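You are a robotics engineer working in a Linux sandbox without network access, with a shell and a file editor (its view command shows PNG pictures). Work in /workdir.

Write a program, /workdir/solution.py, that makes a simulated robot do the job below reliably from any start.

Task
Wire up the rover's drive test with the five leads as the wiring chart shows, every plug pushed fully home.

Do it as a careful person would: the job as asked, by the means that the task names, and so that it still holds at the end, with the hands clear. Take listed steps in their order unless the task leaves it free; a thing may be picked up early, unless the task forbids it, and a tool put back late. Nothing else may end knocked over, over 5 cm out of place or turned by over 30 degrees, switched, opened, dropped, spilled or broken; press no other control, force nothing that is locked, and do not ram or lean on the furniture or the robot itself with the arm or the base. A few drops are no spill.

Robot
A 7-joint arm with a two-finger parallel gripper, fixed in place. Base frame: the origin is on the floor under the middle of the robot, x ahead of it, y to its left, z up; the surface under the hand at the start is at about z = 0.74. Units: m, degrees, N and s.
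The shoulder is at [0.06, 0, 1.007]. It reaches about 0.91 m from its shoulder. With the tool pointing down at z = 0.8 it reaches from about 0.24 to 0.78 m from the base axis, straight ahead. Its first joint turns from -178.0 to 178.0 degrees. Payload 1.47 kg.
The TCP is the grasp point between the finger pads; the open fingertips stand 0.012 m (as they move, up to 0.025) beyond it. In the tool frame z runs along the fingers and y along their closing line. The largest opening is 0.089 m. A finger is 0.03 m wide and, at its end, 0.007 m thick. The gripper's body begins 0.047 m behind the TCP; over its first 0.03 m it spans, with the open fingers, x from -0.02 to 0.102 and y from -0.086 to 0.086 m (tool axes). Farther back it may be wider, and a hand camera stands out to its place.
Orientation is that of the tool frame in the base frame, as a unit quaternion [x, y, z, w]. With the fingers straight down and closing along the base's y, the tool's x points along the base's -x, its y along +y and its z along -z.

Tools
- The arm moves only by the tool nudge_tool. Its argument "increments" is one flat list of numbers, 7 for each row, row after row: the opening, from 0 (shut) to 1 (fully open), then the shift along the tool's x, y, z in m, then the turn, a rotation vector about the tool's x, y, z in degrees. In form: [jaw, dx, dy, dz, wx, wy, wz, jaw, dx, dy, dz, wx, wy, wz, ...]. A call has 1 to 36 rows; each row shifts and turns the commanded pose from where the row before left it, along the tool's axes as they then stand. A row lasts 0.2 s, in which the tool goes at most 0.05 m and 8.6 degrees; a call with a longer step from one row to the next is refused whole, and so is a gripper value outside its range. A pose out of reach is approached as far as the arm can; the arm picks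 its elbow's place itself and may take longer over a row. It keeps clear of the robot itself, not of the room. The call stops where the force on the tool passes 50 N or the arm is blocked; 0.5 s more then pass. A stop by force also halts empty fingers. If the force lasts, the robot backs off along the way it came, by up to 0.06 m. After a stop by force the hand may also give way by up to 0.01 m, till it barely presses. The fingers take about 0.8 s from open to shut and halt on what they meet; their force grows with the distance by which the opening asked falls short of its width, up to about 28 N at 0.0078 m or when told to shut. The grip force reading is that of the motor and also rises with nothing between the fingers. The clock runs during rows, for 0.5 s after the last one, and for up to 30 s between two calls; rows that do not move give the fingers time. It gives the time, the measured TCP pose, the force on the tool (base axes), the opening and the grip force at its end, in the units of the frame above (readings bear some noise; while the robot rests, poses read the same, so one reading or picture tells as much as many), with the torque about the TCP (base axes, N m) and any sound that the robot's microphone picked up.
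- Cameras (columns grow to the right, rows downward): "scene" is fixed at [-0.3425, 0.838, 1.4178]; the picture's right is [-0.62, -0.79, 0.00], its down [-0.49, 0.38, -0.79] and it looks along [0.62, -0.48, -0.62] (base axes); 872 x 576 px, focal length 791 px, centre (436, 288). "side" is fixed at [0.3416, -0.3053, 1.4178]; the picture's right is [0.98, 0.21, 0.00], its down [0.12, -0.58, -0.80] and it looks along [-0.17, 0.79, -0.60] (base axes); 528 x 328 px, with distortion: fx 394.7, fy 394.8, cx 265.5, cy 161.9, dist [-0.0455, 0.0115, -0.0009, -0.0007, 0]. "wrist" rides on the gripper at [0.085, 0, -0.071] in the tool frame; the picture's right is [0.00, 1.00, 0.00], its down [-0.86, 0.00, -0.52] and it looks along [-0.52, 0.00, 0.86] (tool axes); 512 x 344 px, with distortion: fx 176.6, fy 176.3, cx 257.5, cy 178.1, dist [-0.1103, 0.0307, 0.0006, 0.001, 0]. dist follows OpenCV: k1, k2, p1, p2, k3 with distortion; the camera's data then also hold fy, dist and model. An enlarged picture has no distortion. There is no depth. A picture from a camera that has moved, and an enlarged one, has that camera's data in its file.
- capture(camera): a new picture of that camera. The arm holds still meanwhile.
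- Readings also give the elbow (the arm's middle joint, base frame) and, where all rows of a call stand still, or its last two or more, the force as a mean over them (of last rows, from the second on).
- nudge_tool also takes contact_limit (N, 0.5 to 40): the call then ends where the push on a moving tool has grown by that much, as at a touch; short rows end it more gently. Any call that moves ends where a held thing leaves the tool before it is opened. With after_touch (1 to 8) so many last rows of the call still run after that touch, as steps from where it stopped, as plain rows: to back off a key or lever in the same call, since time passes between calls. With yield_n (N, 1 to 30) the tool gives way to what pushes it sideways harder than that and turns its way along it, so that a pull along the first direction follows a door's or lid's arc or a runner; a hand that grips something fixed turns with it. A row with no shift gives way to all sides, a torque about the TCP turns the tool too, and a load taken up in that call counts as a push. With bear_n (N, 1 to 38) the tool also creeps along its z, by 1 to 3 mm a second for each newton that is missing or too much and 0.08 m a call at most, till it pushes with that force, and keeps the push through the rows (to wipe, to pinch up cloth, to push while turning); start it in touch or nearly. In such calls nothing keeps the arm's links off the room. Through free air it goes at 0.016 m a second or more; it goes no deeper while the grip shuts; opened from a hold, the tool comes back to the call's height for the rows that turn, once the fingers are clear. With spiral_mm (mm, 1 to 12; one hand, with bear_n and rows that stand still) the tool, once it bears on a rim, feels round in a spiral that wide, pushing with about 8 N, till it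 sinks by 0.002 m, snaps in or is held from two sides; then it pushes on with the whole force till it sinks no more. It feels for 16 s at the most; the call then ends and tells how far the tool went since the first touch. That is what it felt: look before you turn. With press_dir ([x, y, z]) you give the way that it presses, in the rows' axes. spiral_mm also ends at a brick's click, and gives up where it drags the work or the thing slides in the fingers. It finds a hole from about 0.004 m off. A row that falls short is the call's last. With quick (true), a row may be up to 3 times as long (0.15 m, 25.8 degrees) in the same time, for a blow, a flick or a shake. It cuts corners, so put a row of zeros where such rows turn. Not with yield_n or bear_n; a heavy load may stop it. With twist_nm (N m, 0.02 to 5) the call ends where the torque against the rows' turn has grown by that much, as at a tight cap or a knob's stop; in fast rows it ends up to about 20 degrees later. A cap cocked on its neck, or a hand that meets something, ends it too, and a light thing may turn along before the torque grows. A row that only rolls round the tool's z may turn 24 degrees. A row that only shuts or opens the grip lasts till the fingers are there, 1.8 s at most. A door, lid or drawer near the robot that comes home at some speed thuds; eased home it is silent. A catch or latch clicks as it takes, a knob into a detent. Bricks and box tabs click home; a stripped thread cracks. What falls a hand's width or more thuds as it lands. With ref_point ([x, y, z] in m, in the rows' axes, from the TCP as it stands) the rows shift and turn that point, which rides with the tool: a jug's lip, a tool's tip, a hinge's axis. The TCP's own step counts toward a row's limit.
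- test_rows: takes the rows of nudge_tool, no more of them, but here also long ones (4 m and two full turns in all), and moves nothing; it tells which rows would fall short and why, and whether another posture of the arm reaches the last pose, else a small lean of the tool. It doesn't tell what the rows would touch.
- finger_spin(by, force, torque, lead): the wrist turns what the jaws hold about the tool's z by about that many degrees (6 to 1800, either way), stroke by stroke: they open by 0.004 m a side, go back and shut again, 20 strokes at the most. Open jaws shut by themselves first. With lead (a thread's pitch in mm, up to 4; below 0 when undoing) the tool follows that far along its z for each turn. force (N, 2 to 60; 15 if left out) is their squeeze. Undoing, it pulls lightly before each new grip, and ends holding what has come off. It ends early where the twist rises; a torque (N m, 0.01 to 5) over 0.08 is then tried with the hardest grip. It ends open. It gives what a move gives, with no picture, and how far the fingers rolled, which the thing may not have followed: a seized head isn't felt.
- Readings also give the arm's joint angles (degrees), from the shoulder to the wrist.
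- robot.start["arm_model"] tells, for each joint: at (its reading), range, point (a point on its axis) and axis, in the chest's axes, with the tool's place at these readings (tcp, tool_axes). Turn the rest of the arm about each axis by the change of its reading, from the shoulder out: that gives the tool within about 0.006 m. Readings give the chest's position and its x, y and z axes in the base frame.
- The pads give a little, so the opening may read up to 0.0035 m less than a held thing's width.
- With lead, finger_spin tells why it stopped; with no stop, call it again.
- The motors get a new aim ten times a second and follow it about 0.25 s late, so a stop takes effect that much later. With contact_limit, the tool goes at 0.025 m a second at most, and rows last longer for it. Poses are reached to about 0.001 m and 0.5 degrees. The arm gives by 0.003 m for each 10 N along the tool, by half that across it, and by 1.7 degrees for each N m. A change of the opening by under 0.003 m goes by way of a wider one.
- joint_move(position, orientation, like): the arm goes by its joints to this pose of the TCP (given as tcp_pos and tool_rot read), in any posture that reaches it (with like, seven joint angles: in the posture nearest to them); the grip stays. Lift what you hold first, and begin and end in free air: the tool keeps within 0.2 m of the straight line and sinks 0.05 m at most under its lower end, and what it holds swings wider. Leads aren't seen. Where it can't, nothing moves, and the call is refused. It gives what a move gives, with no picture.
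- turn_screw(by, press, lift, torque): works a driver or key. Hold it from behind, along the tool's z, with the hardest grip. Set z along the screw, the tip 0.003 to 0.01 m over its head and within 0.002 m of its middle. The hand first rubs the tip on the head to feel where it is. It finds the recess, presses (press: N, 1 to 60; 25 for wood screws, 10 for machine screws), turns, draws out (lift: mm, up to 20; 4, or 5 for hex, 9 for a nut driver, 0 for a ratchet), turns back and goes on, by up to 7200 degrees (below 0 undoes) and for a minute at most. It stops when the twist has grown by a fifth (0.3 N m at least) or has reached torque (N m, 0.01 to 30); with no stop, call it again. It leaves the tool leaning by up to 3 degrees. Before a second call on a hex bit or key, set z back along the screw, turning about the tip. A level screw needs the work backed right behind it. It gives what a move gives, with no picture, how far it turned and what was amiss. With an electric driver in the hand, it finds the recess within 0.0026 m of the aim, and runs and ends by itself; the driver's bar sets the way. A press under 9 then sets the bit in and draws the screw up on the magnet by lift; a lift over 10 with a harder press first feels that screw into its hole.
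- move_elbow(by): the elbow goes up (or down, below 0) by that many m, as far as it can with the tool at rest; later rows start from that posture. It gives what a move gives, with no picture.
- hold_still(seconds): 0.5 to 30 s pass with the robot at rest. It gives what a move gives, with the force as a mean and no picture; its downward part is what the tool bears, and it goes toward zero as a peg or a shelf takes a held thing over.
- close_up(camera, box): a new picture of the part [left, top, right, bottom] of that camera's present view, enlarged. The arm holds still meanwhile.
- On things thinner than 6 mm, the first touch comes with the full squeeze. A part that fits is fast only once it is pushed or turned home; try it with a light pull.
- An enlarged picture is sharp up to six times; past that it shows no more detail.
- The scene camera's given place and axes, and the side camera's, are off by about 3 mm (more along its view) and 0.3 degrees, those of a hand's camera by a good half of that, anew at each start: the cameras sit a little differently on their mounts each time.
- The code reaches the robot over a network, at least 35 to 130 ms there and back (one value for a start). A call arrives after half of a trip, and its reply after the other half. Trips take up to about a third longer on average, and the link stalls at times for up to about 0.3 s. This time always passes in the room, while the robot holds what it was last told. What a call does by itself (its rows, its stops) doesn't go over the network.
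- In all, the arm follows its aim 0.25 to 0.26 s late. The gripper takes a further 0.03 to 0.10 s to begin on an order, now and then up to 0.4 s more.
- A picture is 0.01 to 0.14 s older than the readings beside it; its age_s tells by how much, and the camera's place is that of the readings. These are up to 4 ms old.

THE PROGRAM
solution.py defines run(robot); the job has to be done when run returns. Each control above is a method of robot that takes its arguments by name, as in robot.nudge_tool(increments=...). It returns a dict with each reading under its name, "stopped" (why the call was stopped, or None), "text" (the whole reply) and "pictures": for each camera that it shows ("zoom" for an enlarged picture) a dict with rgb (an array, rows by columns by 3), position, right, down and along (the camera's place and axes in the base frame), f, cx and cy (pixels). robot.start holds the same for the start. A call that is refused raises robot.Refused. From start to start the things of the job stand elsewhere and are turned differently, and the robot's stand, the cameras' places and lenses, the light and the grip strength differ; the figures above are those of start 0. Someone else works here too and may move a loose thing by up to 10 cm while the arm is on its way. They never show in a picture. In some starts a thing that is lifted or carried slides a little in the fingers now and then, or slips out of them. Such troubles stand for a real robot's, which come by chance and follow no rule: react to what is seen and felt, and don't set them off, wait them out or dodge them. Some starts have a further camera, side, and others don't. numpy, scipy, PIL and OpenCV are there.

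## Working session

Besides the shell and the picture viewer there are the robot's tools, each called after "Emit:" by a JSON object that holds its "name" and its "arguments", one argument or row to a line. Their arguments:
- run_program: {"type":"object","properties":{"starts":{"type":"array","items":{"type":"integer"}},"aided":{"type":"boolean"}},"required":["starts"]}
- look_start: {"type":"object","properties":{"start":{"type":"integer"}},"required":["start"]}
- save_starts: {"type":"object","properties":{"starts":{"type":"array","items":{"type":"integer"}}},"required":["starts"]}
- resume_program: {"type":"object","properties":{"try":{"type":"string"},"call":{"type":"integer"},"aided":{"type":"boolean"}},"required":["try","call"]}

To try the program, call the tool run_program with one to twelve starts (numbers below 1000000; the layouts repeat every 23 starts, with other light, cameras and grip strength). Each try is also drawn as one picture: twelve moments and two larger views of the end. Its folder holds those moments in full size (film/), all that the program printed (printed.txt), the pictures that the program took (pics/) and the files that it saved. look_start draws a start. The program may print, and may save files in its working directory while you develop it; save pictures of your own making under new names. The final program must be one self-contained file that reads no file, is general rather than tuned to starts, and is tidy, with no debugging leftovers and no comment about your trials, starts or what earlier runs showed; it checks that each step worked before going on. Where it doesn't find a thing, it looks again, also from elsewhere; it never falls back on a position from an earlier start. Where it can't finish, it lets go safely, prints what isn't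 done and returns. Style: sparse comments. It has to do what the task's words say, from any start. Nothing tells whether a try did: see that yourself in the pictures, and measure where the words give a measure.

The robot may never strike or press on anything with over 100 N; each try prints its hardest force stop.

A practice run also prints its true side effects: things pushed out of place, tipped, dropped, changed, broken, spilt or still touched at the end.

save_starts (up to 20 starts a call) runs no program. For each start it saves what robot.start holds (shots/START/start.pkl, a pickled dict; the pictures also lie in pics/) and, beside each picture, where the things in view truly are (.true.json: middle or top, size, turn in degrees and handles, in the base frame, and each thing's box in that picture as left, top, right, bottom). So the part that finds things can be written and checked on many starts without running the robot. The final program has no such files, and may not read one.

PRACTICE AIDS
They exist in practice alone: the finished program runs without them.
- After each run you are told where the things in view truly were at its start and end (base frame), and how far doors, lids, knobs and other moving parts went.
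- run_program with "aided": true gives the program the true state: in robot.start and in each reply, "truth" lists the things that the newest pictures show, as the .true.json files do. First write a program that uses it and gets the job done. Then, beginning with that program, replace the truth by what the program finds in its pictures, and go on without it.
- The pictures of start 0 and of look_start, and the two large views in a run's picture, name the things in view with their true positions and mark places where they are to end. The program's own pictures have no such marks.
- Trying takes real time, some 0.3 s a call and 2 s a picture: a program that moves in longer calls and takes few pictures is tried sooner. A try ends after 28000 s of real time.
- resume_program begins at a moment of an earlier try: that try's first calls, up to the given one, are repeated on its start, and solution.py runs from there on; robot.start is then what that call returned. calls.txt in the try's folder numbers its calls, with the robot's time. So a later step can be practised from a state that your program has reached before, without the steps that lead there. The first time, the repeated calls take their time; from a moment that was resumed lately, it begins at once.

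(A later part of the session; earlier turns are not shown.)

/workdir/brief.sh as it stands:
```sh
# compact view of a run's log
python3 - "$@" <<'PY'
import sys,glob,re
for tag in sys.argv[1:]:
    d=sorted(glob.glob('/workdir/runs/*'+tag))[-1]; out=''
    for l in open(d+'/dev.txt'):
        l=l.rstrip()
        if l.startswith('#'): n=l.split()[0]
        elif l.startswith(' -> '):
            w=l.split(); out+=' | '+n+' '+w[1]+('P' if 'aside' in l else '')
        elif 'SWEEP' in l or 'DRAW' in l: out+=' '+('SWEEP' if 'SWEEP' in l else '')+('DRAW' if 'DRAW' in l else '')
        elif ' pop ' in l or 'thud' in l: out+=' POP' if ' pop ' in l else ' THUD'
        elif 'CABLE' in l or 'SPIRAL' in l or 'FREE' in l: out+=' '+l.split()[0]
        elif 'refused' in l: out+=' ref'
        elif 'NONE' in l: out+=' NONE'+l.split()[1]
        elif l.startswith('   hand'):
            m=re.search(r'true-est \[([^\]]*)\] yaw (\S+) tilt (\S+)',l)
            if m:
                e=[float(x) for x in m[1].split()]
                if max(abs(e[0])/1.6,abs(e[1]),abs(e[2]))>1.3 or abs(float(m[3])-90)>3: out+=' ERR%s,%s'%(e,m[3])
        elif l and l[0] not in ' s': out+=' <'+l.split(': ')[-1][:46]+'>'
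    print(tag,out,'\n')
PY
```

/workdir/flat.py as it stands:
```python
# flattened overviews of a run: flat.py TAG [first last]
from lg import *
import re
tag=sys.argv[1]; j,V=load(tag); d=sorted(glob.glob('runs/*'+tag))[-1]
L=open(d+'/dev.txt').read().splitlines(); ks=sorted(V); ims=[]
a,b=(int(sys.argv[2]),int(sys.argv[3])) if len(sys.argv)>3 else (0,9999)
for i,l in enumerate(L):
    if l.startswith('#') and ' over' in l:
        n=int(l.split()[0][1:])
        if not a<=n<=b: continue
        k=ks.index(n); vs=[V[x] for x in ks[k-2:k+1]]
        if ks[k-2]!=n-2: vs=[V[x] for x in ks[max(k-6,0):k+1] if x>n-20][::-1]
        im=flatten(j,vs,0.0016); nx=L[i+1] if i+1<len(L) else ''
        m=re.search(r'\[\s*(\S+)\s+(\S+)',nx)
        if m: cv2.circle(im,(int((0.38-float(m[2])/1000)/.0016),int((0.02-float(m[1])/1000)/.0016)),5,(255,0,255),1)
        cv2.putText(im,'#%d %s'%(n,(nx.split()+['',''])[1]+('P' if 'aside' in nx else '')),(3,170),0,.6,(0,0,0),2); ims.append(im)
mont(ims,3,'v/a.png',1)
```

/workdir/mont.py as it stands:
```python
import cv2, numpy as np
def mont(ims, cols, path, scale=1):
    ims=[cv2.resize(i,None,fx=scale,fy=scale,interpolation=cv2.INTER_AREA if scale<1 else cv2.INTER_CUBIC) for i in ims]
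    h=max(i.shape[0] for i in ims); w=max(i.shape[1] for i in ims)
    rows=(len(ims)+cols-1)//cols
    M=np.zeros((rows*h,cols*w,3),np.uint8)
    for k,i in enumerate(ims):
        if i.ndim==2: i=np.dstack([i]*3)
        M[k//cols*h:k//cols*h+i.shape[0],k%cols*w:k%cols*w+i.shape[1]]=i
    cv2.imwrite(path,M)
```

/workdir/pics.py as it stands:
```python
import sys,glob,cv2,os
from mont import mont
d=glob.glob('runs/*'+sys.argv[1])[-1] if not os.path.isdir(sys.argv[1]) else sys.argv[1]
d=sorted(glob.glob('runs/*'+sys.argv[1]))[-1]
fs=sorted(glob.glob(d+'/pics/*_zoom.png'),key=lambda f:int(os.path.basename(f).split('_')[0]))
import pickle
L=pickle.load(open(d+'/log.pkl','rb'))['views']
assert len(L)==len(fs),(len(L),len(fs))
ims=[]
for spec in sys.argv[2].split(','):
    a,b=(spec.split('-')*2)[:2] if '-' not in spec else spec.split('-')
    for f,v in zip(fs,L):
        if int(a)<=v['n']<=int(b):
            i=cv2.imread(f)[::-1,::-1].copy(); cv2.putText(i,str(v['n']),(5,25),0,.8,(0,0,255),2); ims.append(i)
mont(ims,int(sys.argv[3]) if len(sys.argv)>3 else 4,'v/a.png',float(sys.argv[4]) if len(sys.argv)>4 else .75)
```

Emit:
{"name": "run_program", "arguments": {
  "starts": [4,5,13,19,22,17],
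  "aided": true
}}

```text
start 4: the program ran to its end; ended at 849 s after 561 calls; force stops 0; side effects: none; picture: runs/015_start4/film.png
truly, at the start (base frame, m): yellow motor lead middle [0.105, 0.547, 0.743]; yellow motor plug middle [0.096, 0.659, 0.746], turned -19.0 degrees; yellow motor plug middle [0.181, 0.63, 0.746], turned -19.0 degrees; red power lead middle [0.175, 0.444, 0.743]; red power plug middle [0.212, 0.543, 0.746], turned -46.0 degrees; red power plug middle [0.285, 0.488, 0.746], turned -50.0 degrees; white data lead middle [0.18, 0.437, 0.745]; white data plug middle [0.256, 0.523, 0.746], turned -62.0 degrees; white data plug middle [0.29, 0.438, 0.746], turned -64.0 degrees; blue network lead middle [0.268, 0.336, 0.743]; blue network plug middle [0.351, 0.413, 0.746], turned -70.0 degrees; blue network plug middle [0.382, 0.329, 0.746], turned -70.0 degrees; yellow motor lead middle [0.414, 0.09, 0.741]; yellow motor plug middle [0.452, 0.195, 0.746], turned -43.0 degrees; yellow motor plug middle [0.517, 0.134, 0.746], turned -43.0 degrees
truly, at the end (base frame, m): yellow motor lead middle [0.179, 0.582, 0.759]; yellow motor plug middle [0.163, 0.722, 0.772], turned -46.0 degrees; yellow motor plug middle [0.319, 0.566, 0.772], turned -45.0 degrees; red power lead middle [0.223, 0.528, 0.756]; red power plug middle [0.228, 0.657, 0.772], turned -45.0 degrees; red power plug middle [0.352, 0.533, 0.772], turned -45.0 degrees; white data lead middle [0.378, 0.372, 0.756]; white data plug middle [0.384, 0.5, 0.772], turned -45.0 degrees; white data plug middle [0.506, 0.379, 0.772], turned -45.0 degrees; blue network lead middle [0.553, 0.245, 0.776]; blue network plug middle [0.54, 0.347, 0.772], turned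 -45.0 degrees; blue network plug middle [0.663, 0.225, 0.772], turned -46.0 degrees; yellow motor lead middle [0.483, 0.32, 0.768]; yellow motor plug middle [0.417, 0.468, 0.772], turned -45.0 degrees; yellow motor plug middle [0.598, 0.287, 0.772], turned -45.0 degrees; wiring chart middle [0.64, 0.632, 0.873], turned -63.0 degrees
CONTROLLER B: the tip did not enter
All ten plugs are home.

start 5: the program ran to its end; ended at 1047 s after 807 calls; force stops 0; side effects: none; picture: runs/015_start5/film.png
truly, at the start (base frame, m): yellow motor lead middle [0.13, 0.437, 0.743]; yellow motor plug middle [0.154, 0.547, 0.746], turned -36.0 degrees; yellow motor plug middle [0.227, 0.494, 0.746], turned -36.0 degrees; red power lead middle [0.255, 0.344, 0.743]; red power plug middle [0.27, 0.455, 0.746], turned -32.0 degrees; red power plug middle [0.347, 0.408, 0.746], turned -32.0 degrees; white data lead middle [0.346, 0.31, 0.744]; white data plug middle [0.406, 0.407, 0.746], turned -62.0 degrees; white data plug middle [0.448, 0.328, 0.746], turned -62.0 degrees; blue network lead middle [0.289, 0.229, 0.742]; blue network plug middle [0.381, 0.297, 0.746], turned -77.0 degrees; blue network plug middle [0.401, 0.209, 0.746], turned -77.0 degrees; yellow motor lead middle [0.51, 0.121, 0.743]; yellow motor plug middle [0.579, 0.21, 0.746], turned -61.0 degrees; yellow motor plug middle [0.622, 0.131, 0.746], turned -61.0 degrees
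truly, at the end (base frame, m): yellow motor lead middle [0.251, 0.511, 0.756]; yellow motor plug middle [0.234, 0.651, 0.772], turned -45.0 degrees; yellow motor plug middle [0.39, 0.495, 0.772], turned -45.0 degrees; red power lead middle [0.294, 0.457, 0.756]; red power plug middle [0.298, 0.587, 0.772], turned -45.0 degrees; red power plug middle [0.423, 0.462, 0.772], turned -45.0 degrees; white data lead middle [0.505, 0.301, 0.761]; white data plug middle [0.455, 0.429, 0.772], turned -44.0 degrees; white data plug middle [0.549, 0.335, 0.747], turned 20.0 degrees; blue network lead middle [0.599, 0.154, 0.755]; blue network plug middle [0.61, 0.277, 0.772], turned -46.0 degrees; blue network plug middle [0.734, 0.154, 0.772], turned -46.0 degrees; yellow motor lead middle [0.524, 0.25, 0.761]; yellow motor plug middle [0.488, 0.397, 0.772], turned -45.0 degrees; yellow motor plug middle [0.669, 0.216, 0.772], turned -45.0 degrees; wiring chart middle [0.694, 0.485, 0.873], turned -48.0 degrees
om for the fingers
COMPUTER DATA 2: there is no room for the fingers
COMPUTER DATA 2: there is no room for the fingers
COMPUTER DATA 2: there is no room for the fingers
COMPUTER DATA 2: there is no room for the fingers
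COMPUTER DATA 2: there is no room for the fingers
COMPUTER DATA 2: there is no room for the fingers
COMPUTER DATA 2: there is no room for the fingers
Not plugged in: COMPUTER DATA 2

start 13: the program ran to its end; ended at 947 s after 621 calls; force stops 0; side effects: none; picture: runs/015_start13/film.png
truly, at the start (base frame, m): yellow motor lead middle [0.171, 0.498, 0.743]; yellow motor plug middle [0.195, 0.608, 0.746], turned -36.0 degrees; yellow motor plug middle [0.268, 0.554, 0.746], turned -36.0 degrees; red power lead middle [0.337, 0.32, 0.744]; red power plug middle [0.366, 0.428, 0.746], turned -39.0 degrees; red power plug middle [0.437, 0.372, 0.746], turned -39.0 degrees; white data lead middle [0.36, 0.298, 0.744]; white data plug middle [0.395, 0.407, 0.746], turned -47.0 degrees; white data plug middle [0.456, 0.341, 0.746], turned -47.0 degrees; blue network lead middle [0.337, 0.174, 0.741]; blue network plug middle [0.382, 0.279, 0.747], turned -46.0 degrees; blue network plug middle [0.444, 0.214, 0.746], turned -46.0 degrees; yellow motor lead middle [0.543, 0.141, 0.743]; yellow motor plug middle [0.523, 0.251, 0.746], turned -13.0 degrees; yellow motor plug middle [0.611, 0.231, 0.746], turned -13.0 degrees
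truly, at the end (base frame, m): yellow motor lead middle [0.25, 0.511, 0.756]; yellow motor plug middle [0.234, 0.651, 0.772], turned -45.0 degrees; yellow motor plug middle [0.39, 0.495, 0.772], turned -45.0 degrees; red power lead middle [0.293, 0.457, 0.756]; red power plug middle [0.298, 0.587, 0.772], turned -45.0 degrees; red power plug middle [0.423, 0.462, 0.772], turned -45.0 degrees; white data lead middle [0.446, 0.313, 0.755]; white data plug middle [0.455, 0.43, 0.772], turned -45.0 degrees; white data plug middle [0.577, 0.308, 0.772], turned -45.0 degrees; blue network lead middle [0.603, 0.147, 0.756]; blue network plug middle [0.611, 0.277, 0.772], turned -45.0 degrees; blue network plug middle [0.734, 0.154, 0.772], turned -45.0 degrees; yellow motor lead middle [0.524, 0.252, 0.755]; yellow motor plug middle [0.488, 0.397, 0.772], turned -45.0 degrees; yellow motor plug middle [0.669, 0.216, 0.772], turned -45.0 degrees; wiring chart middle [0.727, 0.536, 0.873], turned -60.0 degrees
CONTROLLER DATA: the hand met something on its way
All ten plugs are home.

start 19: the program ran to its end; ended at 994 s after 782 calls; force stops 0; side effects: none; picture: runs/015_start19/film.png
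truly, at the start (base frame, m): yellow motor lead middle [0.202, 0.482, 0.743]; yellow motor plug middle [0.25, 0.584, 0.746], turned -49.0 degrees; yellow motor plug middle [0.309, 0.516, 0.746], turned -49.0 degrees; red power lead middle [0.369, 0.4, 0.743]; red power plug middle [0.403, 0.506, 0.746], turned -42.0 degrees; red power plug middle [0.471, 0.447, 0.746], turned -42.0 degrees; white data lead middle [0.426, 0.283, 0.743]; white data plug middle [0.461, 0.387, 0.746], turned -42.0 degrees; white data plug middle [0.53, 0.329, 0.747], turned -44.0 degrees; blue network lead middle [0.489, 0.25, 0.744]; blue network plug middle [0.583, 0.313, 0.746], turned -81.0 degrees; blue network plug middle [0.6, 0.224, 0.746], turned -78.0 degrees; yellow motor lead middle [0.622, 0.137, 0.743]; yellow motor plug middle [0.682, 0.233, 0.746], turned -56.0 degrees; yellow motor plug middle [0.733, 0.159, 0.746], turned -56.0 degrees
truly, at the end (base frame, m): yellow motor lead middle [0.321, 0.511, 0.759]; yellow motor plug middle [0.304, 0.651, 0.772], turned -45.0 degrees; yellow motor plug middle [0.461, 0.495, 0.772], turned -45.0 degrees; red power lead middle [0.364, 0.458, 0.756]; red power plug middle [0.369, 0.587, 0.772], turned -45.0 degrees; red power plug middle [0.493, 0.462, 0.772], turned -45.0 degrees; white data lead middle [0.521, 0.302, 0.755]; white data plug middle [0.526, 0.43, 0.772], turned -45.0 degrees; white data plug middle [0.647, 0.308, 0.773], turned -45.0 degrees; blue network lead middle [0.661, 0.172, 0.761]; blue network plug middle [0.589, 0.326, 0.751], turned 13.0 degrees; blue network plug middle [0.804, 0.154, 0.772], turned -45.0 degrees; yellow motor lead middle [0.594, 0.251, 0.76]; yellow motor plug middle [0.559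, 0.397, 0.772], turned -45.0 degrees; yellow motor plug middle [0.74, 0.216, 0.772], turned -45.0 degrees; wiring chart middle [0.728, 0.545, 0.873], turned -43.0 degrees
UTER NET: there is no room for the fingers
COMPUTER NET: there is no room for the fingers
COMPUTER NET: there is no room for the fingers
COMPUTER NET: there is no room for the fingers
COMPUTER NET: there is no room for the fingers
COMPUTER NET: there is no room for the fingers
COMPUTER NET: there is no room for the fingers
COMPUTER NET: there is no room for the fingers
Not plugged in: COMPUTER NET

start 22: the program ran to its end; ended at 813 s after 547 calls; force stops 0; side effects: none; picture: runs/015_start22/film.png
truly, at the start (base frame, m): yellow motor lead middle [0.111, 0.656, 0.743]; yellow motor plug middle [0.178, 0.746, 0.746], turned -60.0 degrees; yellow motor plug middle [0.223, 0.668, 0.746], turned -60.0 degrees; red power lead middle [0.211, 0.457, 0.744]; red power plug middle [0.269, 0.552, 0.746], turned -54.0 degrees; red power plug middle [0.321, 0.481, 0.746], turned -55.0 degrees; white data lead middle [0.23, 0.491, 0.743]; white data plug middle [0.248, 0.593, 0.746], turned -43.0 degrees; white data plug middle [0.335, 0.55, 0.746], turned -37.0 degrees; blue network lead middle [0.374, 0.299, 0.744]; blue network plug middle [0.38, 0.415, 0.746], turned -24.0 degrees; blue network plug middle [0.442, 0.378, 0.747], turned -14.0 degrees; yellow motor lead middle [0.465, 0.266, 0.744]; yellow motor plug middle [0.522, 0.364, 0.746], turned -52.0 degrees; yellow motor plug middle [0.574, 0.29, 0.746], turned -54.0 degrees
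truly, at the end (base frame, m): yellow motor lead middle [0.18, 0.653, 0.756]; yellow motor plug middle [0.163, 0.793, 0.772], turned -45.0 degrees; yellow motor plug middle [0.319, 0.637, 0.772], turned -45.0 degrees; red power lead middle [0.242, 0.588, 0.762]; red power plug middle [0.227, 0.728, 0.772], turned -44.0 degrees; red power plug middle [0.352, 0.604, 0.772], turned -45.0 degrees; white data lead middle [0.367, 0.473, 0.757]; white data plug middle [0.384, 0.571, 0.772], turned -45.0 degrees; white data plug middle [0.506, 0.449, 0.772], turned -45.0 degrees; blue network lead middle [0.533, 0.288, 0.756]; blue network plug middle [0.54, 0.418, 0.772], turned -45.0 degrees; blue network plug middle [0.663, 0.295, 0.772], turned -46.0 degrees; yellow motor lead middle [0.454, 0.394, 0.755]; yellow motor plug middle [0.417, 0.539, 0.772], turned -45.0 degrees; yellow motor plug middle [0.598, 0.358, 0.772], turned -45.0 degrees; wiring chart middle [0.491, 0.814, 0.873], turned -44.0 degrees
All ten plugs are home.

start 17: the program ran to its end; ended at 1988 s after 1333 calls; force stops 0; side effects: none; picture: runs/015_start17/film.png
truly, at the start (base frame, m): yellow motor lead middle [0.17, 0.363, 0.743]; yellow motor plug middle [0.16, 0.474, 0.746], turned -18.0 degrees; yellow motor plug middle [0.246, 0.447, 0.747], turned -19.0 degrees; red power lead middle [0.252, 0.439, 0.743]; red power plug middle [0.274, 0.549, 0.746], turned -35.0 degrees; red power plug middle [0.348, 0.497, 0.746], turned -35.0 degrees; white data lead middle [0.291, 0.311, 0.743]; white data plug middle [0.343, 0.409, 0.746], turned -52.0 degrees; white data plug middle [0.399, 0.339, 0.746], turned -52.0 degrees; blue network lead middle [0.418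, 0.198, 0.743]; blue network plug middle [0.447, 0.308, 0.746], turned -38.0 degrees; blue network plug middle [0.518, 0.252, 0.746], turned -38.0 degrees; yellow motor lead middle [0.549, 0.054, 0.743]; yellow motor plug middle [0.55, 0.166, 0.746], turned -24.0 degrees; yellow motor plug middle [0.632, 0.129, 0.746], turned -24.0 degrees
truly, at the end (base frame, m): yellow motor lead middle [0.214, 0.546, 0.759]; yellow motor plug middle [0.198, 0.687, 0.772], turned -45.0 degrees; yellow motor plug middle [0.355, 0.53, 0.772], turned -45.0 degrees; red power lead middle [0.258, 0.492, 0.756]; red power plug middle [0.263, 0.622, 0.772], turned -45.0 degrees; red power plug middle [0.387, 0.498, 0.772], turned -45.0 degrees; white data lead middle [0.414, 0.336, 0.756]; white data plug middle [0.42, 0.465, 0.772], turned -45.0 degrees; white data plug middle [0.541, 0.343, 0.772], turned -45.0 degrees; blue network lead middle [0.559, 0.208, 0.76]; blue network plug middle [0.575, 0.312, 0.772], turned -45.0 degrees; blue network plug middle [0.698, 0.189, 0.772], turned -45.0 degrees; yellow motor lead middle [0.514, 0.274, 0.768]; yellow motor plug middle [0.451, 0.427, 0.772], turned -36.0 degrees; yellow motor plug middle [0.634, 0.252, 0.772], turned -45.0 degrees; wiring chart middle [0.53, 0.674, 0.873], turned -53.0 degrees
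R B: the hand met something on its way
CONTROLLER B: there is no room for the fingers
CONTROLLER B: the hand met something on its way
CONTROLLER B: the hand met something on its way
CONTROLLER B: there is no room for the fingers
CONTROLLER B: the hand met something on its way
CONTROLLER B: the hand met something on its way
CONTROLLER B: there is no room for the fingers
Not plugged in: CONTROLLER B
```

```bash
cd /workdir; sh brief.sh 015_start4 015_start5 015_start13 015_start19 015_start22 015_start17 | cut -c1-900; python3 flat.py 015_start5 0 560
```

```text
015_start4  | #44 3P | #75 1 | #109 9 | #150 4 | #190 0 SPIRAL | #231 10 | #270 6 ERR[8.6, -0.3, -0.2],90 POP <the tip did not enter> | #327 11 | #370 8 | #411 5 | #453 3 | #492 6 <All ten plugs are home.> 

015_start5  | #34 6P | #63 0 | #105 1P | #134 3 | #174 1 | #214 11 | #257 9 | #295 4 | #337 5 | #377 8P <there is no room for the fingers> | #391 8P <there is no room for the fingers> | #405 10 | #445 8P <there is no room for the fingers> | #459 8P <there is no room for the fingers> | #473 6 | #515 8P <there is no room for the fingers> | #531 8P <there is no room for the fingers> | #545 8 <there is no room for the fingers> | #559 8 <there is no room for the fingers> | #573 8 <there is no room for the fingers> | #587 8 <there is no room for the fingers> | #601 8 <there is no room for the fingers> | #615 8 <there is no room for the fingers> | #629 8 <there is no room for the fingers> | #643 8 <there is no room for the fingers> | #657 8 <there is no room for the fingers> | #671 8 <there is no room for the fingers> | #685 8 <there is no room for the fingers> | #699 8 <there is no room for th

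015_start13  | #34 5P | #66 0 | #100 8P | #129 6P | #160 3 | #199 1 | #236 11 | #276 4 DRAW | #315 8P | #348 10 | #388 5 SWEEP FREE <the hand met something on its way> | #408 6 | #446 9 ERR[0.9, 0.4, -1.5],95 SPIRAL | #484 8 CABLE FREE | #517 5 | #553 8 ERR[0.4, -0.4, -1.4],91 <All ten plugs are home.> 

015_start19  | #34 6P | #64 0 | #106 3 | #146 1 | #183 10 | #225 4 | #261 11 | #301 9P <there is no room for the fingers> | #319 9P <there is no room for the fingers> | #337 5 | #372 9P <there is no room for the fingers> | #386 9P <there is no room for the fingers> | #400 8 | #437 9P <there is no room for the fingers> | #451 9P <there is no room for the fingers> | #465 6 | #506 9P <there is no room for the fingers> | #520 9P <there is no room for the fingers> | #534 9 <there is no room for the fingers> | #548 9 <there is no room for the fingers> | #562 9 <there is no room for the fingers> | #576 9 <there is no room for the fingers> | #590 9 <there is no room for the fingers> | #604 9 <there is no room for the fingers> | #618 9 <there is no room for the fingers> | #632 9 <there is no room for the fingers> | #646 9 <there is no room for the fingers> | #660 9 <there is no room for the finge

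015_start22  | #39 4P | #65 1 | #102 4P | #129 11 | #172 8P | #204 4 | #244 5 | #281 6 | #320 9 | #362 0 ref | #403 8 | #443 3 SWEEP | #478 10 <All ten plugs are home.> 

015_start17  | #34 3P | #65 10 | #107 0 | #149 4 | #189 3 | #227 1 | #267 5 | #307 11 SWEEP <the hand met something on its way> | #329 9P | #355 8 | #397 11 SWEEP <the hand met something on its way> | #419 6 SWEEP | #458 11 SWEEP <the hand met something on its way> POP | #497 9P SWEEP NONE10 NONE6 | #560 6P DRAW <the hand met something on its way> | #601 6P DRAW POP | #649 10 SWEEP <the hand met something on its way> | #671 10 | #710 6 | #760 9 SWEEP | #798 11 NONE6 <no loose plug is in sight> | #891 6P SWEEPDRAW <the hand met something on its way> <no loose plug is in sight> | #945 6P DRAW <the hand met something on its way> <no loose plug is in sight> | #1001 6 DRAW <there is no room for the fingers> | #1029 6 DRAW FREE <the hand met something on its way> | #1069 6 DRAW FREE <the hand met something on its way> | #1110 6 DRAW <there is no room for the fingers> | #1138 6 DRAW FREE <the h
```

View /workdir/v/a.png

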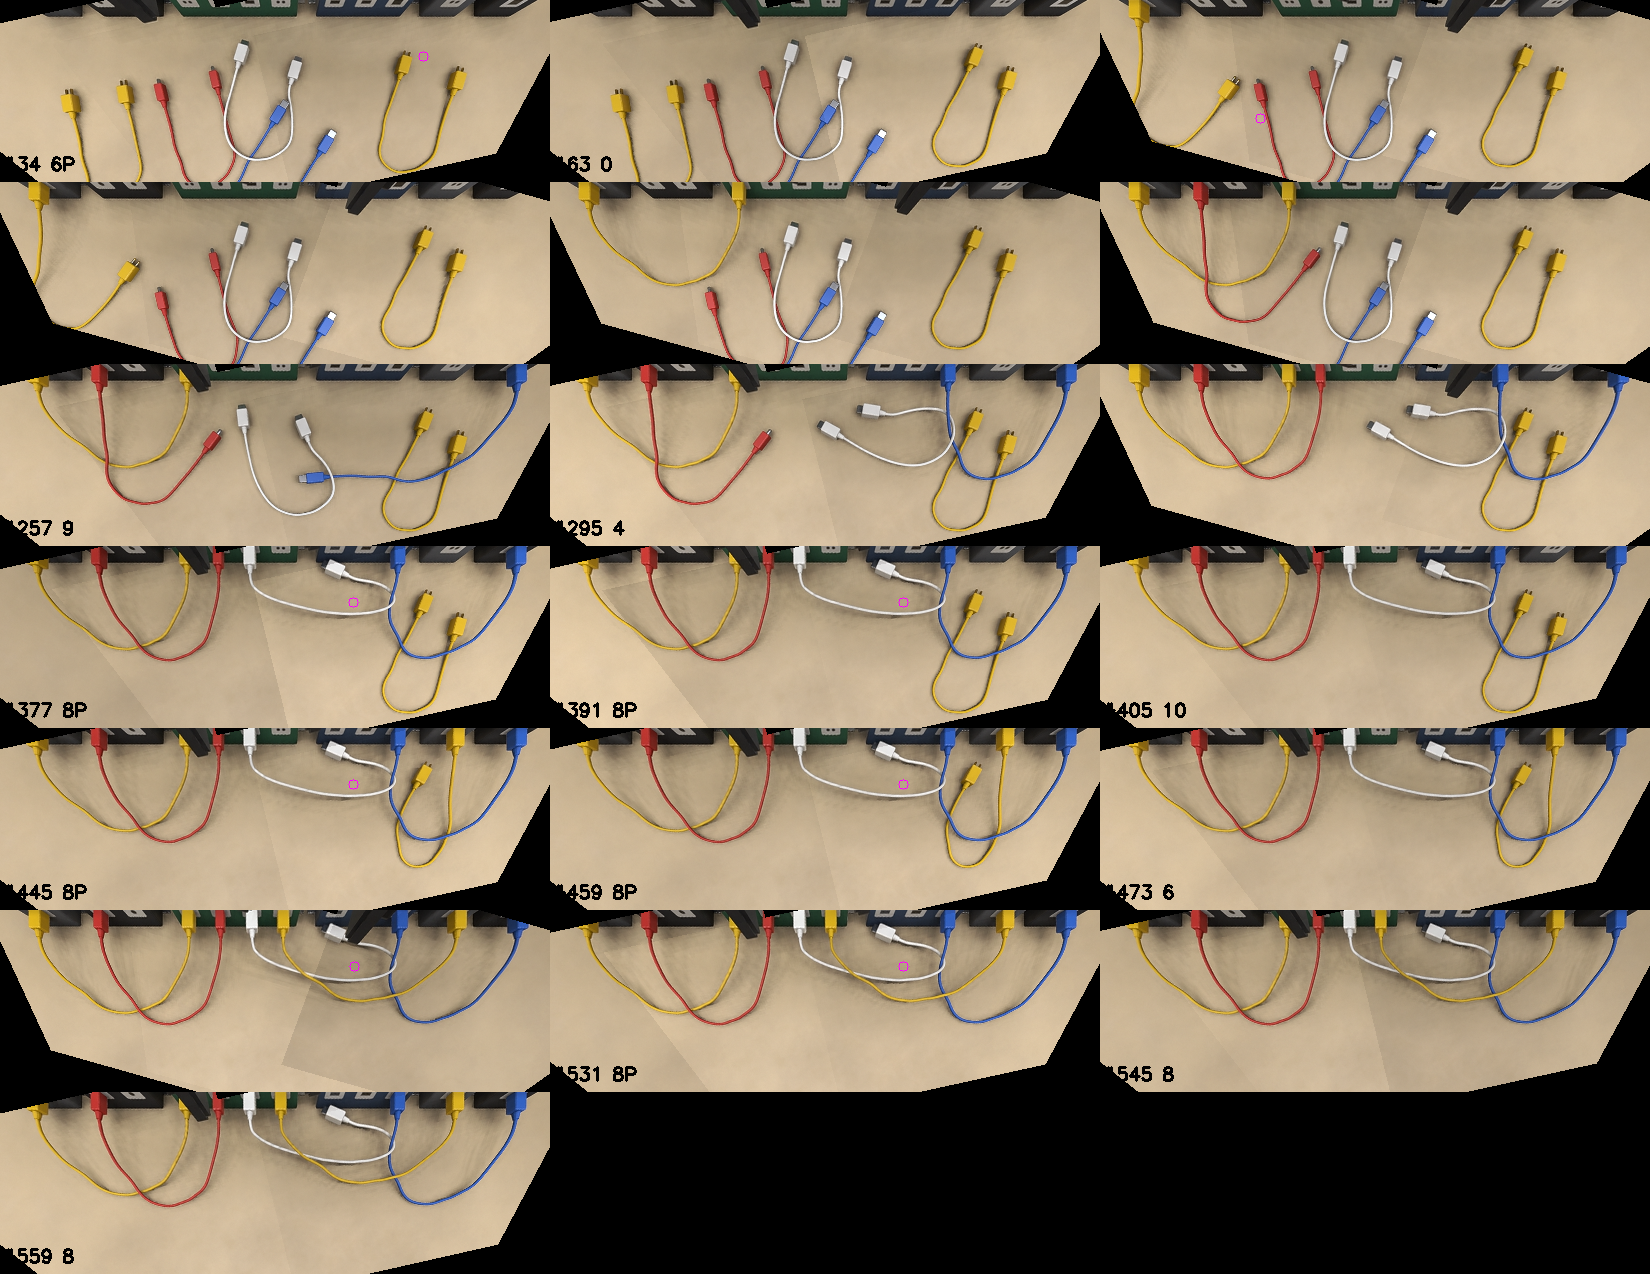

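```bash
cd /workdir && python3 flat.py 015_start19 0 470; cp v/a.png v/b.png;  python3 flat.py 015_start17 0 900
```

```text
(no output)
```

View /workdir/v/b.png

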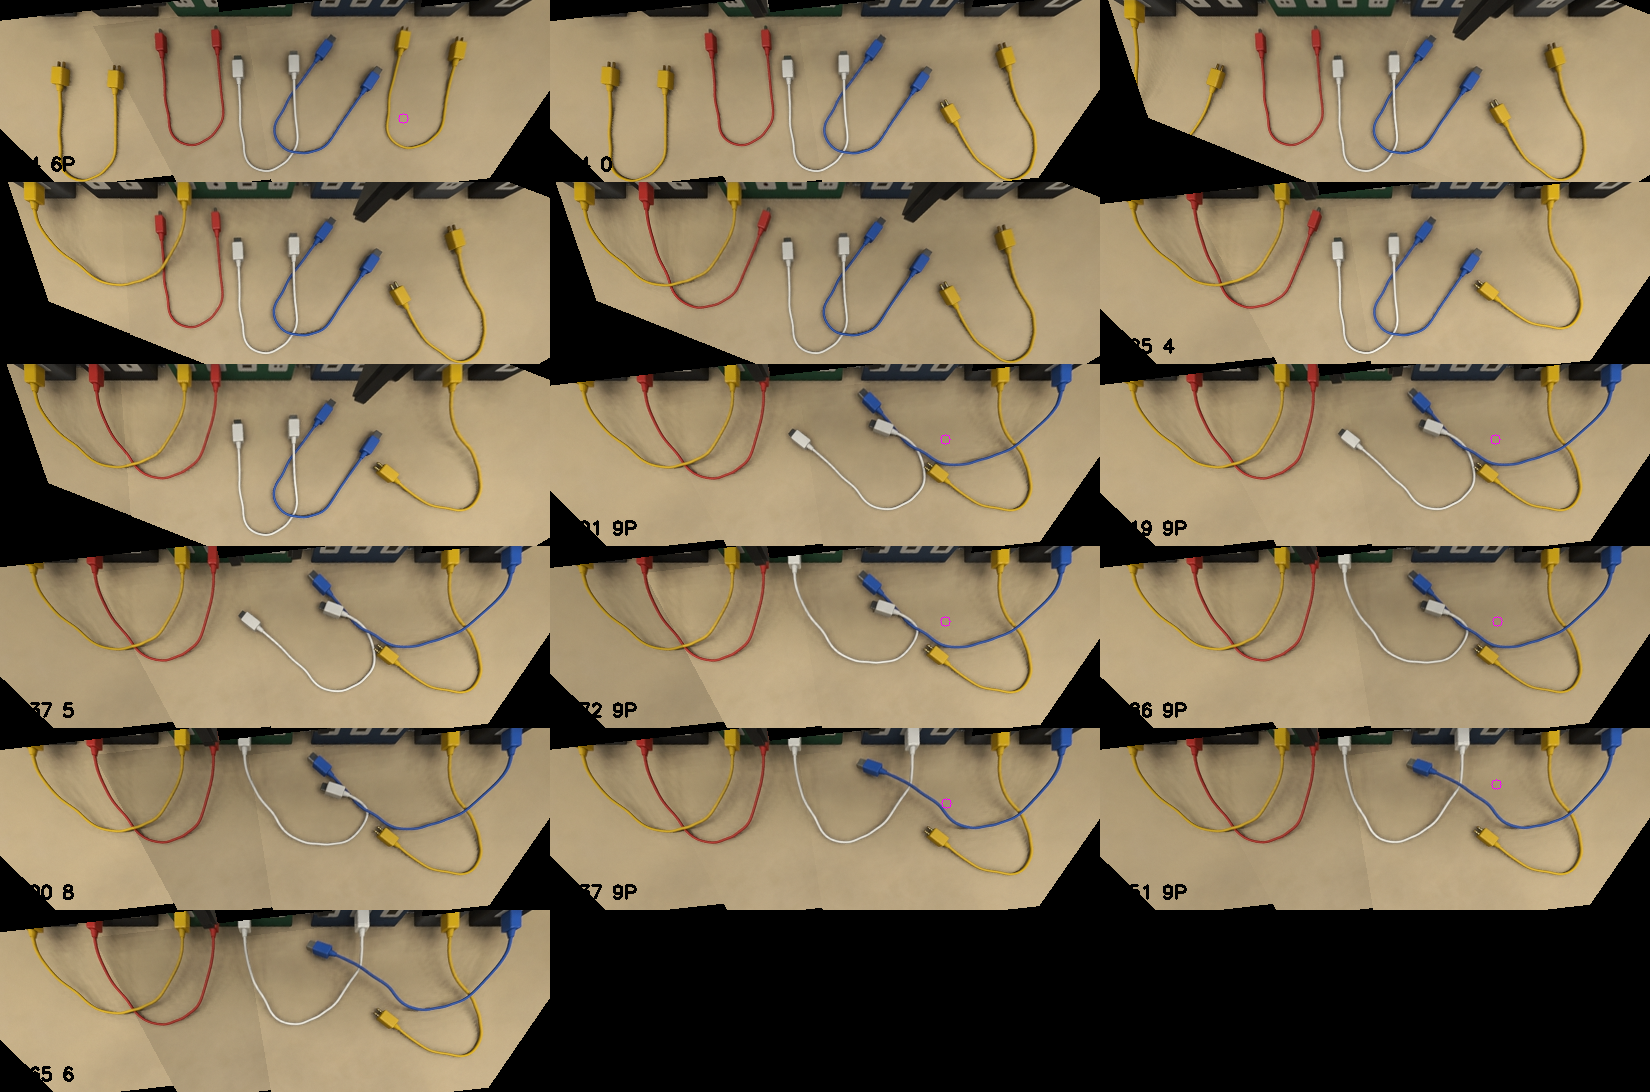

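View /workdir/v/a.png

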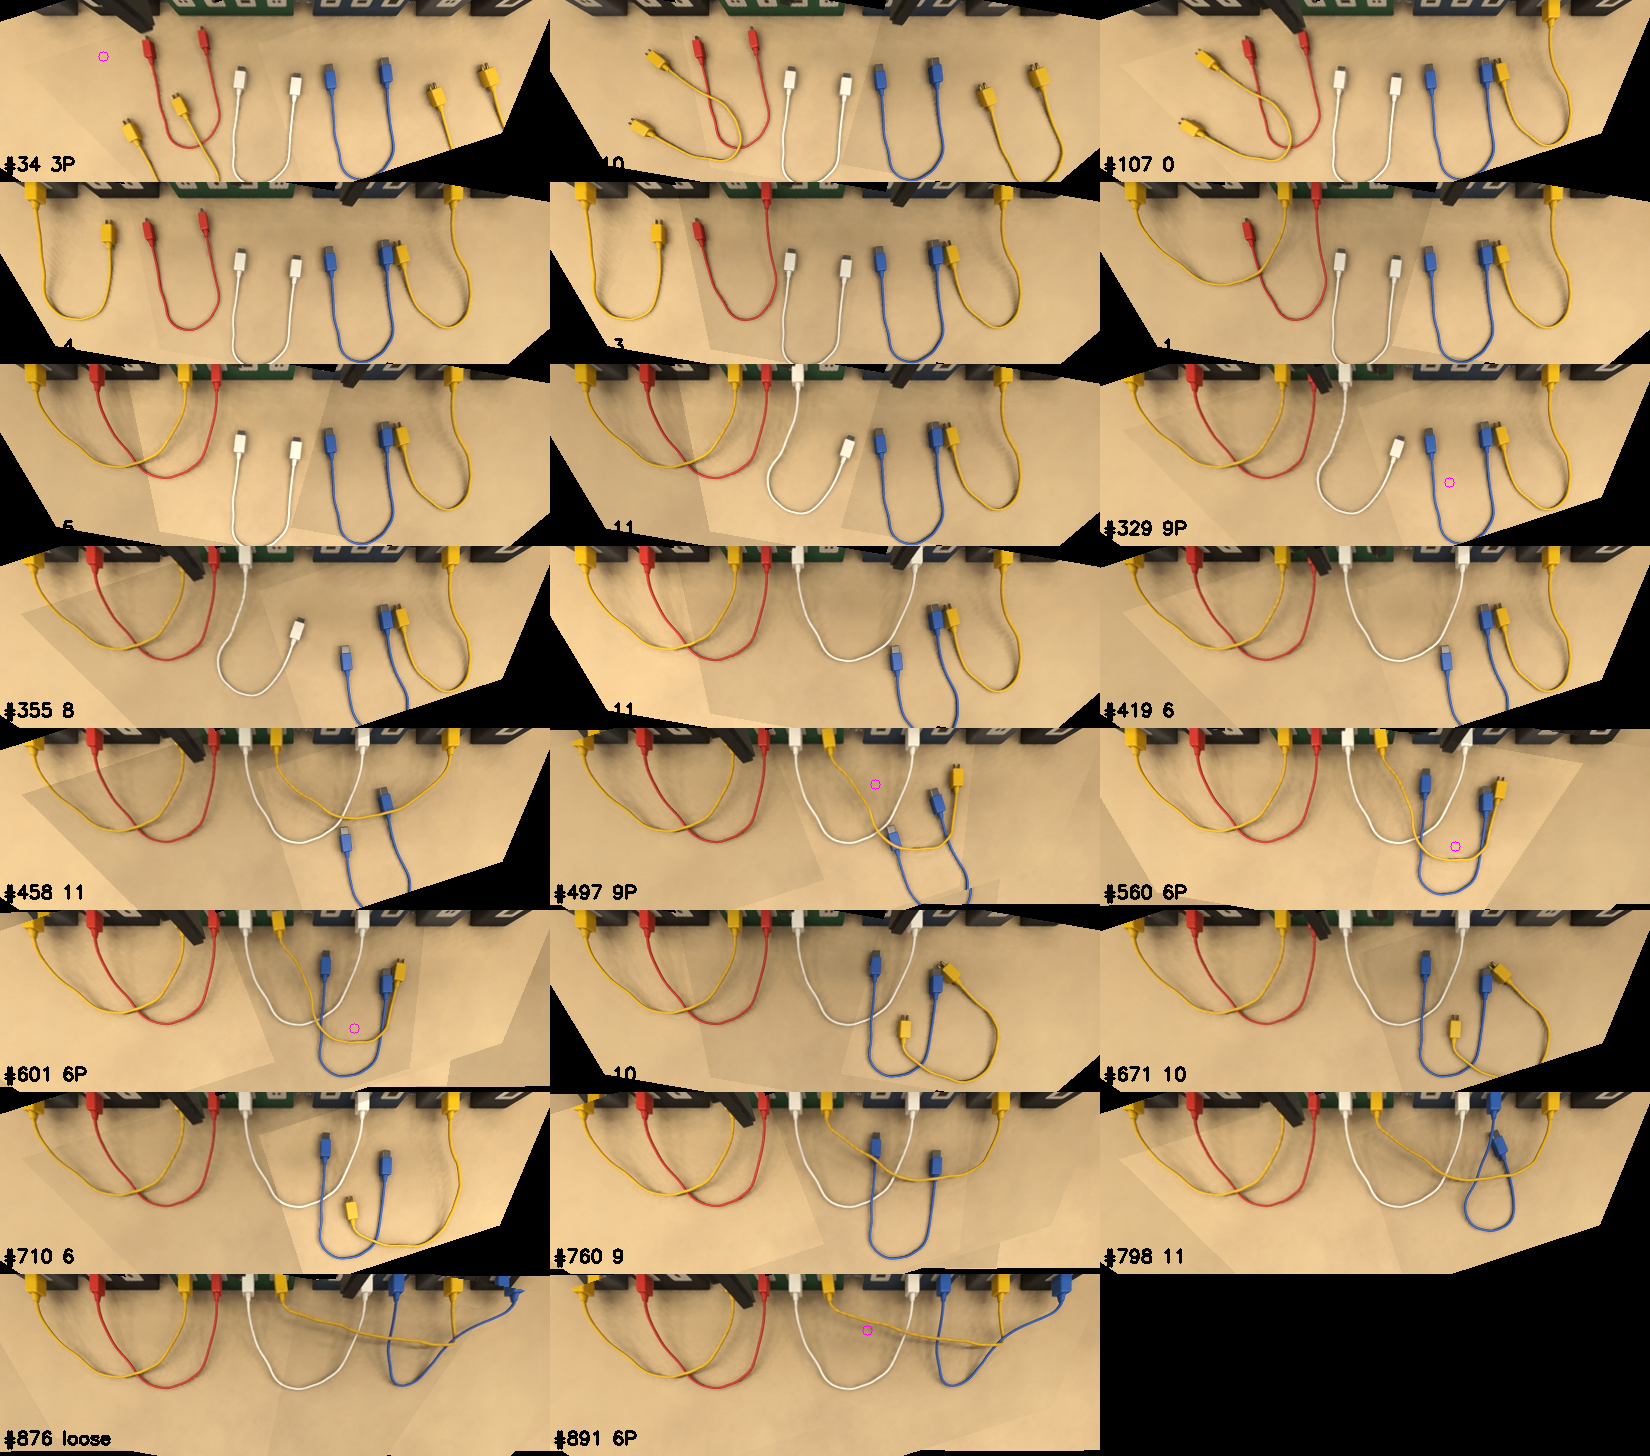

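```bash
cd /workdir
awk '/^#270/,/^#327/' runs/015_start4/dev.txt | cut -c1-200; echo; awk '/^#388/,/^#408/' runs/015_start13/dev.txt | cut -c1-200; echo;  awk '/^#301/,/^#319/' runs/015_start19/dev.txt | cut -c1-200;  awk '/^#437/,/^#451/' runs/015_start19/dev.txt | cut -c1-200; awk '/^#377/,/^#391/' runs/015_start5/dev.txt | cut -c1-200; python3 pics.py 015_start4 275-300 4 0.7; cp v/a.png v/b.png; python3 pics.py 015_start19 305-316,440-448 4 0.7
```

```text
#270 t390 over 3:(-58,240,19,0.83) 6:(-182,-285,3,0.82) 5:(-85,84,-21,0.79) 8:(-123,-0,-21,0.82) 11:(-87,-167,75,0.76)
 -> 6 CONTROLLER B 
   lean 8 side 1
   insp #279 motor [-182.3 -286.     6.5] y2 p0 r0 s1.00 true-est [-0.1 -0.3 -0.5] yaw 0 tilt 90 z [0.74, 0.753] gap 24.2 off [-0.  -1.4  0. ]  
   closed #287 gap 17.2 [  3.6 143.4 151.4]
   hand #295 gap 17.2 F [-6.   0.2  2.3] q [-33.  111.8 169.3] true-est [ 8.6 -0.3 -0.2] yaw -0 tilt 90 z [0.765, 0.779]
   short #295 [-14.3   0.3   0.2] F [-6.   0.2  2.3]
    #296 nudge_tool stopped in row 13: the force on the tool changed by as much  snap [-2.4, -2.6, 1.6]
   short #296 [-8.1 -0.1 -0.5] F [-3.5 -0.1  1.6]
    #297 nudge_tool None pop [0.3, 0.1, -0.1]
CONTROLLER B: the tip did not enter
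    #300 nudge_tool stopped in row 9: the force on the tool changed by as much a None [-0.2, -0.8, 2.2]
   seat 10 #308 [-0. -0.  0.] s1.00 true-est [-0.1  0.2  0. ] yaw -0 tilt 90 z [0.765, 0.779]
   seat 9 #311 [ 0.1 -0.   0. ] s1.00 true-est [-0.2 -0.4  0. ] yaw -0 tilt 90 z [0.765, 0.779]
   seat 4 #316 [ 0.1 -0.1  0. ] s1.00 true-est [-0. -0.  0.] yaw -0 tilt 90 z [0.765, 0.779]
   seat 1 #319 [0.  0.2 0. ] s1.00 true-est [ 0.  -0.6  0. ] yaw -0 tilt 90 z [0.765, 0.779]
   seat 0 #322 [-0.2  0.8  0. ] s1.00 true-est [0.1 0.5 0. ] yaw -1 tilt 89 z [0.765, 0.779]
#327 t490 over 3:(-58,241,19,0.84) 6:(-173,-271,43,0.66) 5:(-84,83,-21,0.80) 8:(-122,-1,-21,0.82) 11:(-83,-168,91,0.74)

#388 t603 over 6:(-128,-250,27,0.83) 5:(-149,-36,43,0.82) 8:(-141,-60,27,0.79) 9:(-222,-136,115,0.81)
 -> 5 CONTROLLER DATA 
   lean 8 side 1
   insp #397 data [-152.6  -38.3    7. ] y46 p-0 r7 s0.75 true-est [-0.5  0.1 -1. ] yaw -0 tilt 90 z [0.74, 0.753] gap 25.7 off [14.8  1.4  3.6] SWEEP [0. 0. 0.] 
   FREE data [-70.   -8.3   6.5] y2 p0 r0 s0.00
    #402 nudge_tool stopped in row 4: the force on the tool changed by as much a None [0.5, -1.0, 1.5]
CONTROLLER DATA: the hand met something on its way
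#408 t630 over 6:(-128,-250,27,0.83) 5:(-149,-36,43,0.84) 8:(-140,-60,27,0.82) 9:(-222,-137,115,0.80)

#301 t458 over 6:(-154,-240,51,0.82) 5:(-98,-20,51,0.88) 8:(-79,-153,67,0.77) 9:(-39,-134,43,0.79)
 -> 9 COMPUTER NET aside net [-100.  -253.6    6.5] y-10 p0 r0 s0.00
   lean 8 side 1
   insp #310 net [ -39.4 -133.6    6.5] y45 p0 r0 s0.90 true-est [-0.1 -0.4 -0.5] yaw -0 tilt 90 z [0.74, 0.753] NOGRIP
COMPUTER NET: there is no room for the fingers
#319 t478 over 6:(-154,-240,51,0.83) 5:(-98,-19,51,0.87) 8:(-79,-153,67,0.77) 9:(-39,-134,43,0.79)
#437 t627 over 6:(-154,-240,51,0.81) 9:(-40,-135,67,0.80)
 -> 9 COMPUTER NET aside net [-100.  -255.     6.5] y-10 p0 r0 s0.00
   lean 8 side 1
   insp #443 net [ -44.2 -133.9   11.8] y57 p-19 r-0 s0.85 true-est [-0.5 -0.9 -0.3] yaw 1 tilt 72 z [0.737, 0.765] NOGRIP
COMPUTER NET: there is no room for the fingers
#451 t640 over 6:(-154,-240,51,0.81) 9:(-40,-135,67,0.81)
#377 t561 over 6:(-70,-299,-21,0.83) 10:(-107,-352,-13,0.82) 8:(-15,-155,67,0.82)
 -> 8 COMPUTER DATA 2 aside data [ -70.  -185.3    6.5] y-6 p0 r0 s0.00
   lean 8 side 1
   insp #383 data [ -14.6 -155.1    6.5] y64 p0 r0 s0.98 true-est [-0.1  0.2  0.5] yaw 1 tilt 88 z [0.74, 0.754] NOGRIP
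COMPUTER DATA 2: there is no room for the fingers
#391 t575 over 6:(-69,-299,-21,0.83) 10:(-107,-352,-13,0.82) 8:(-14,-155,67,0.81)
```

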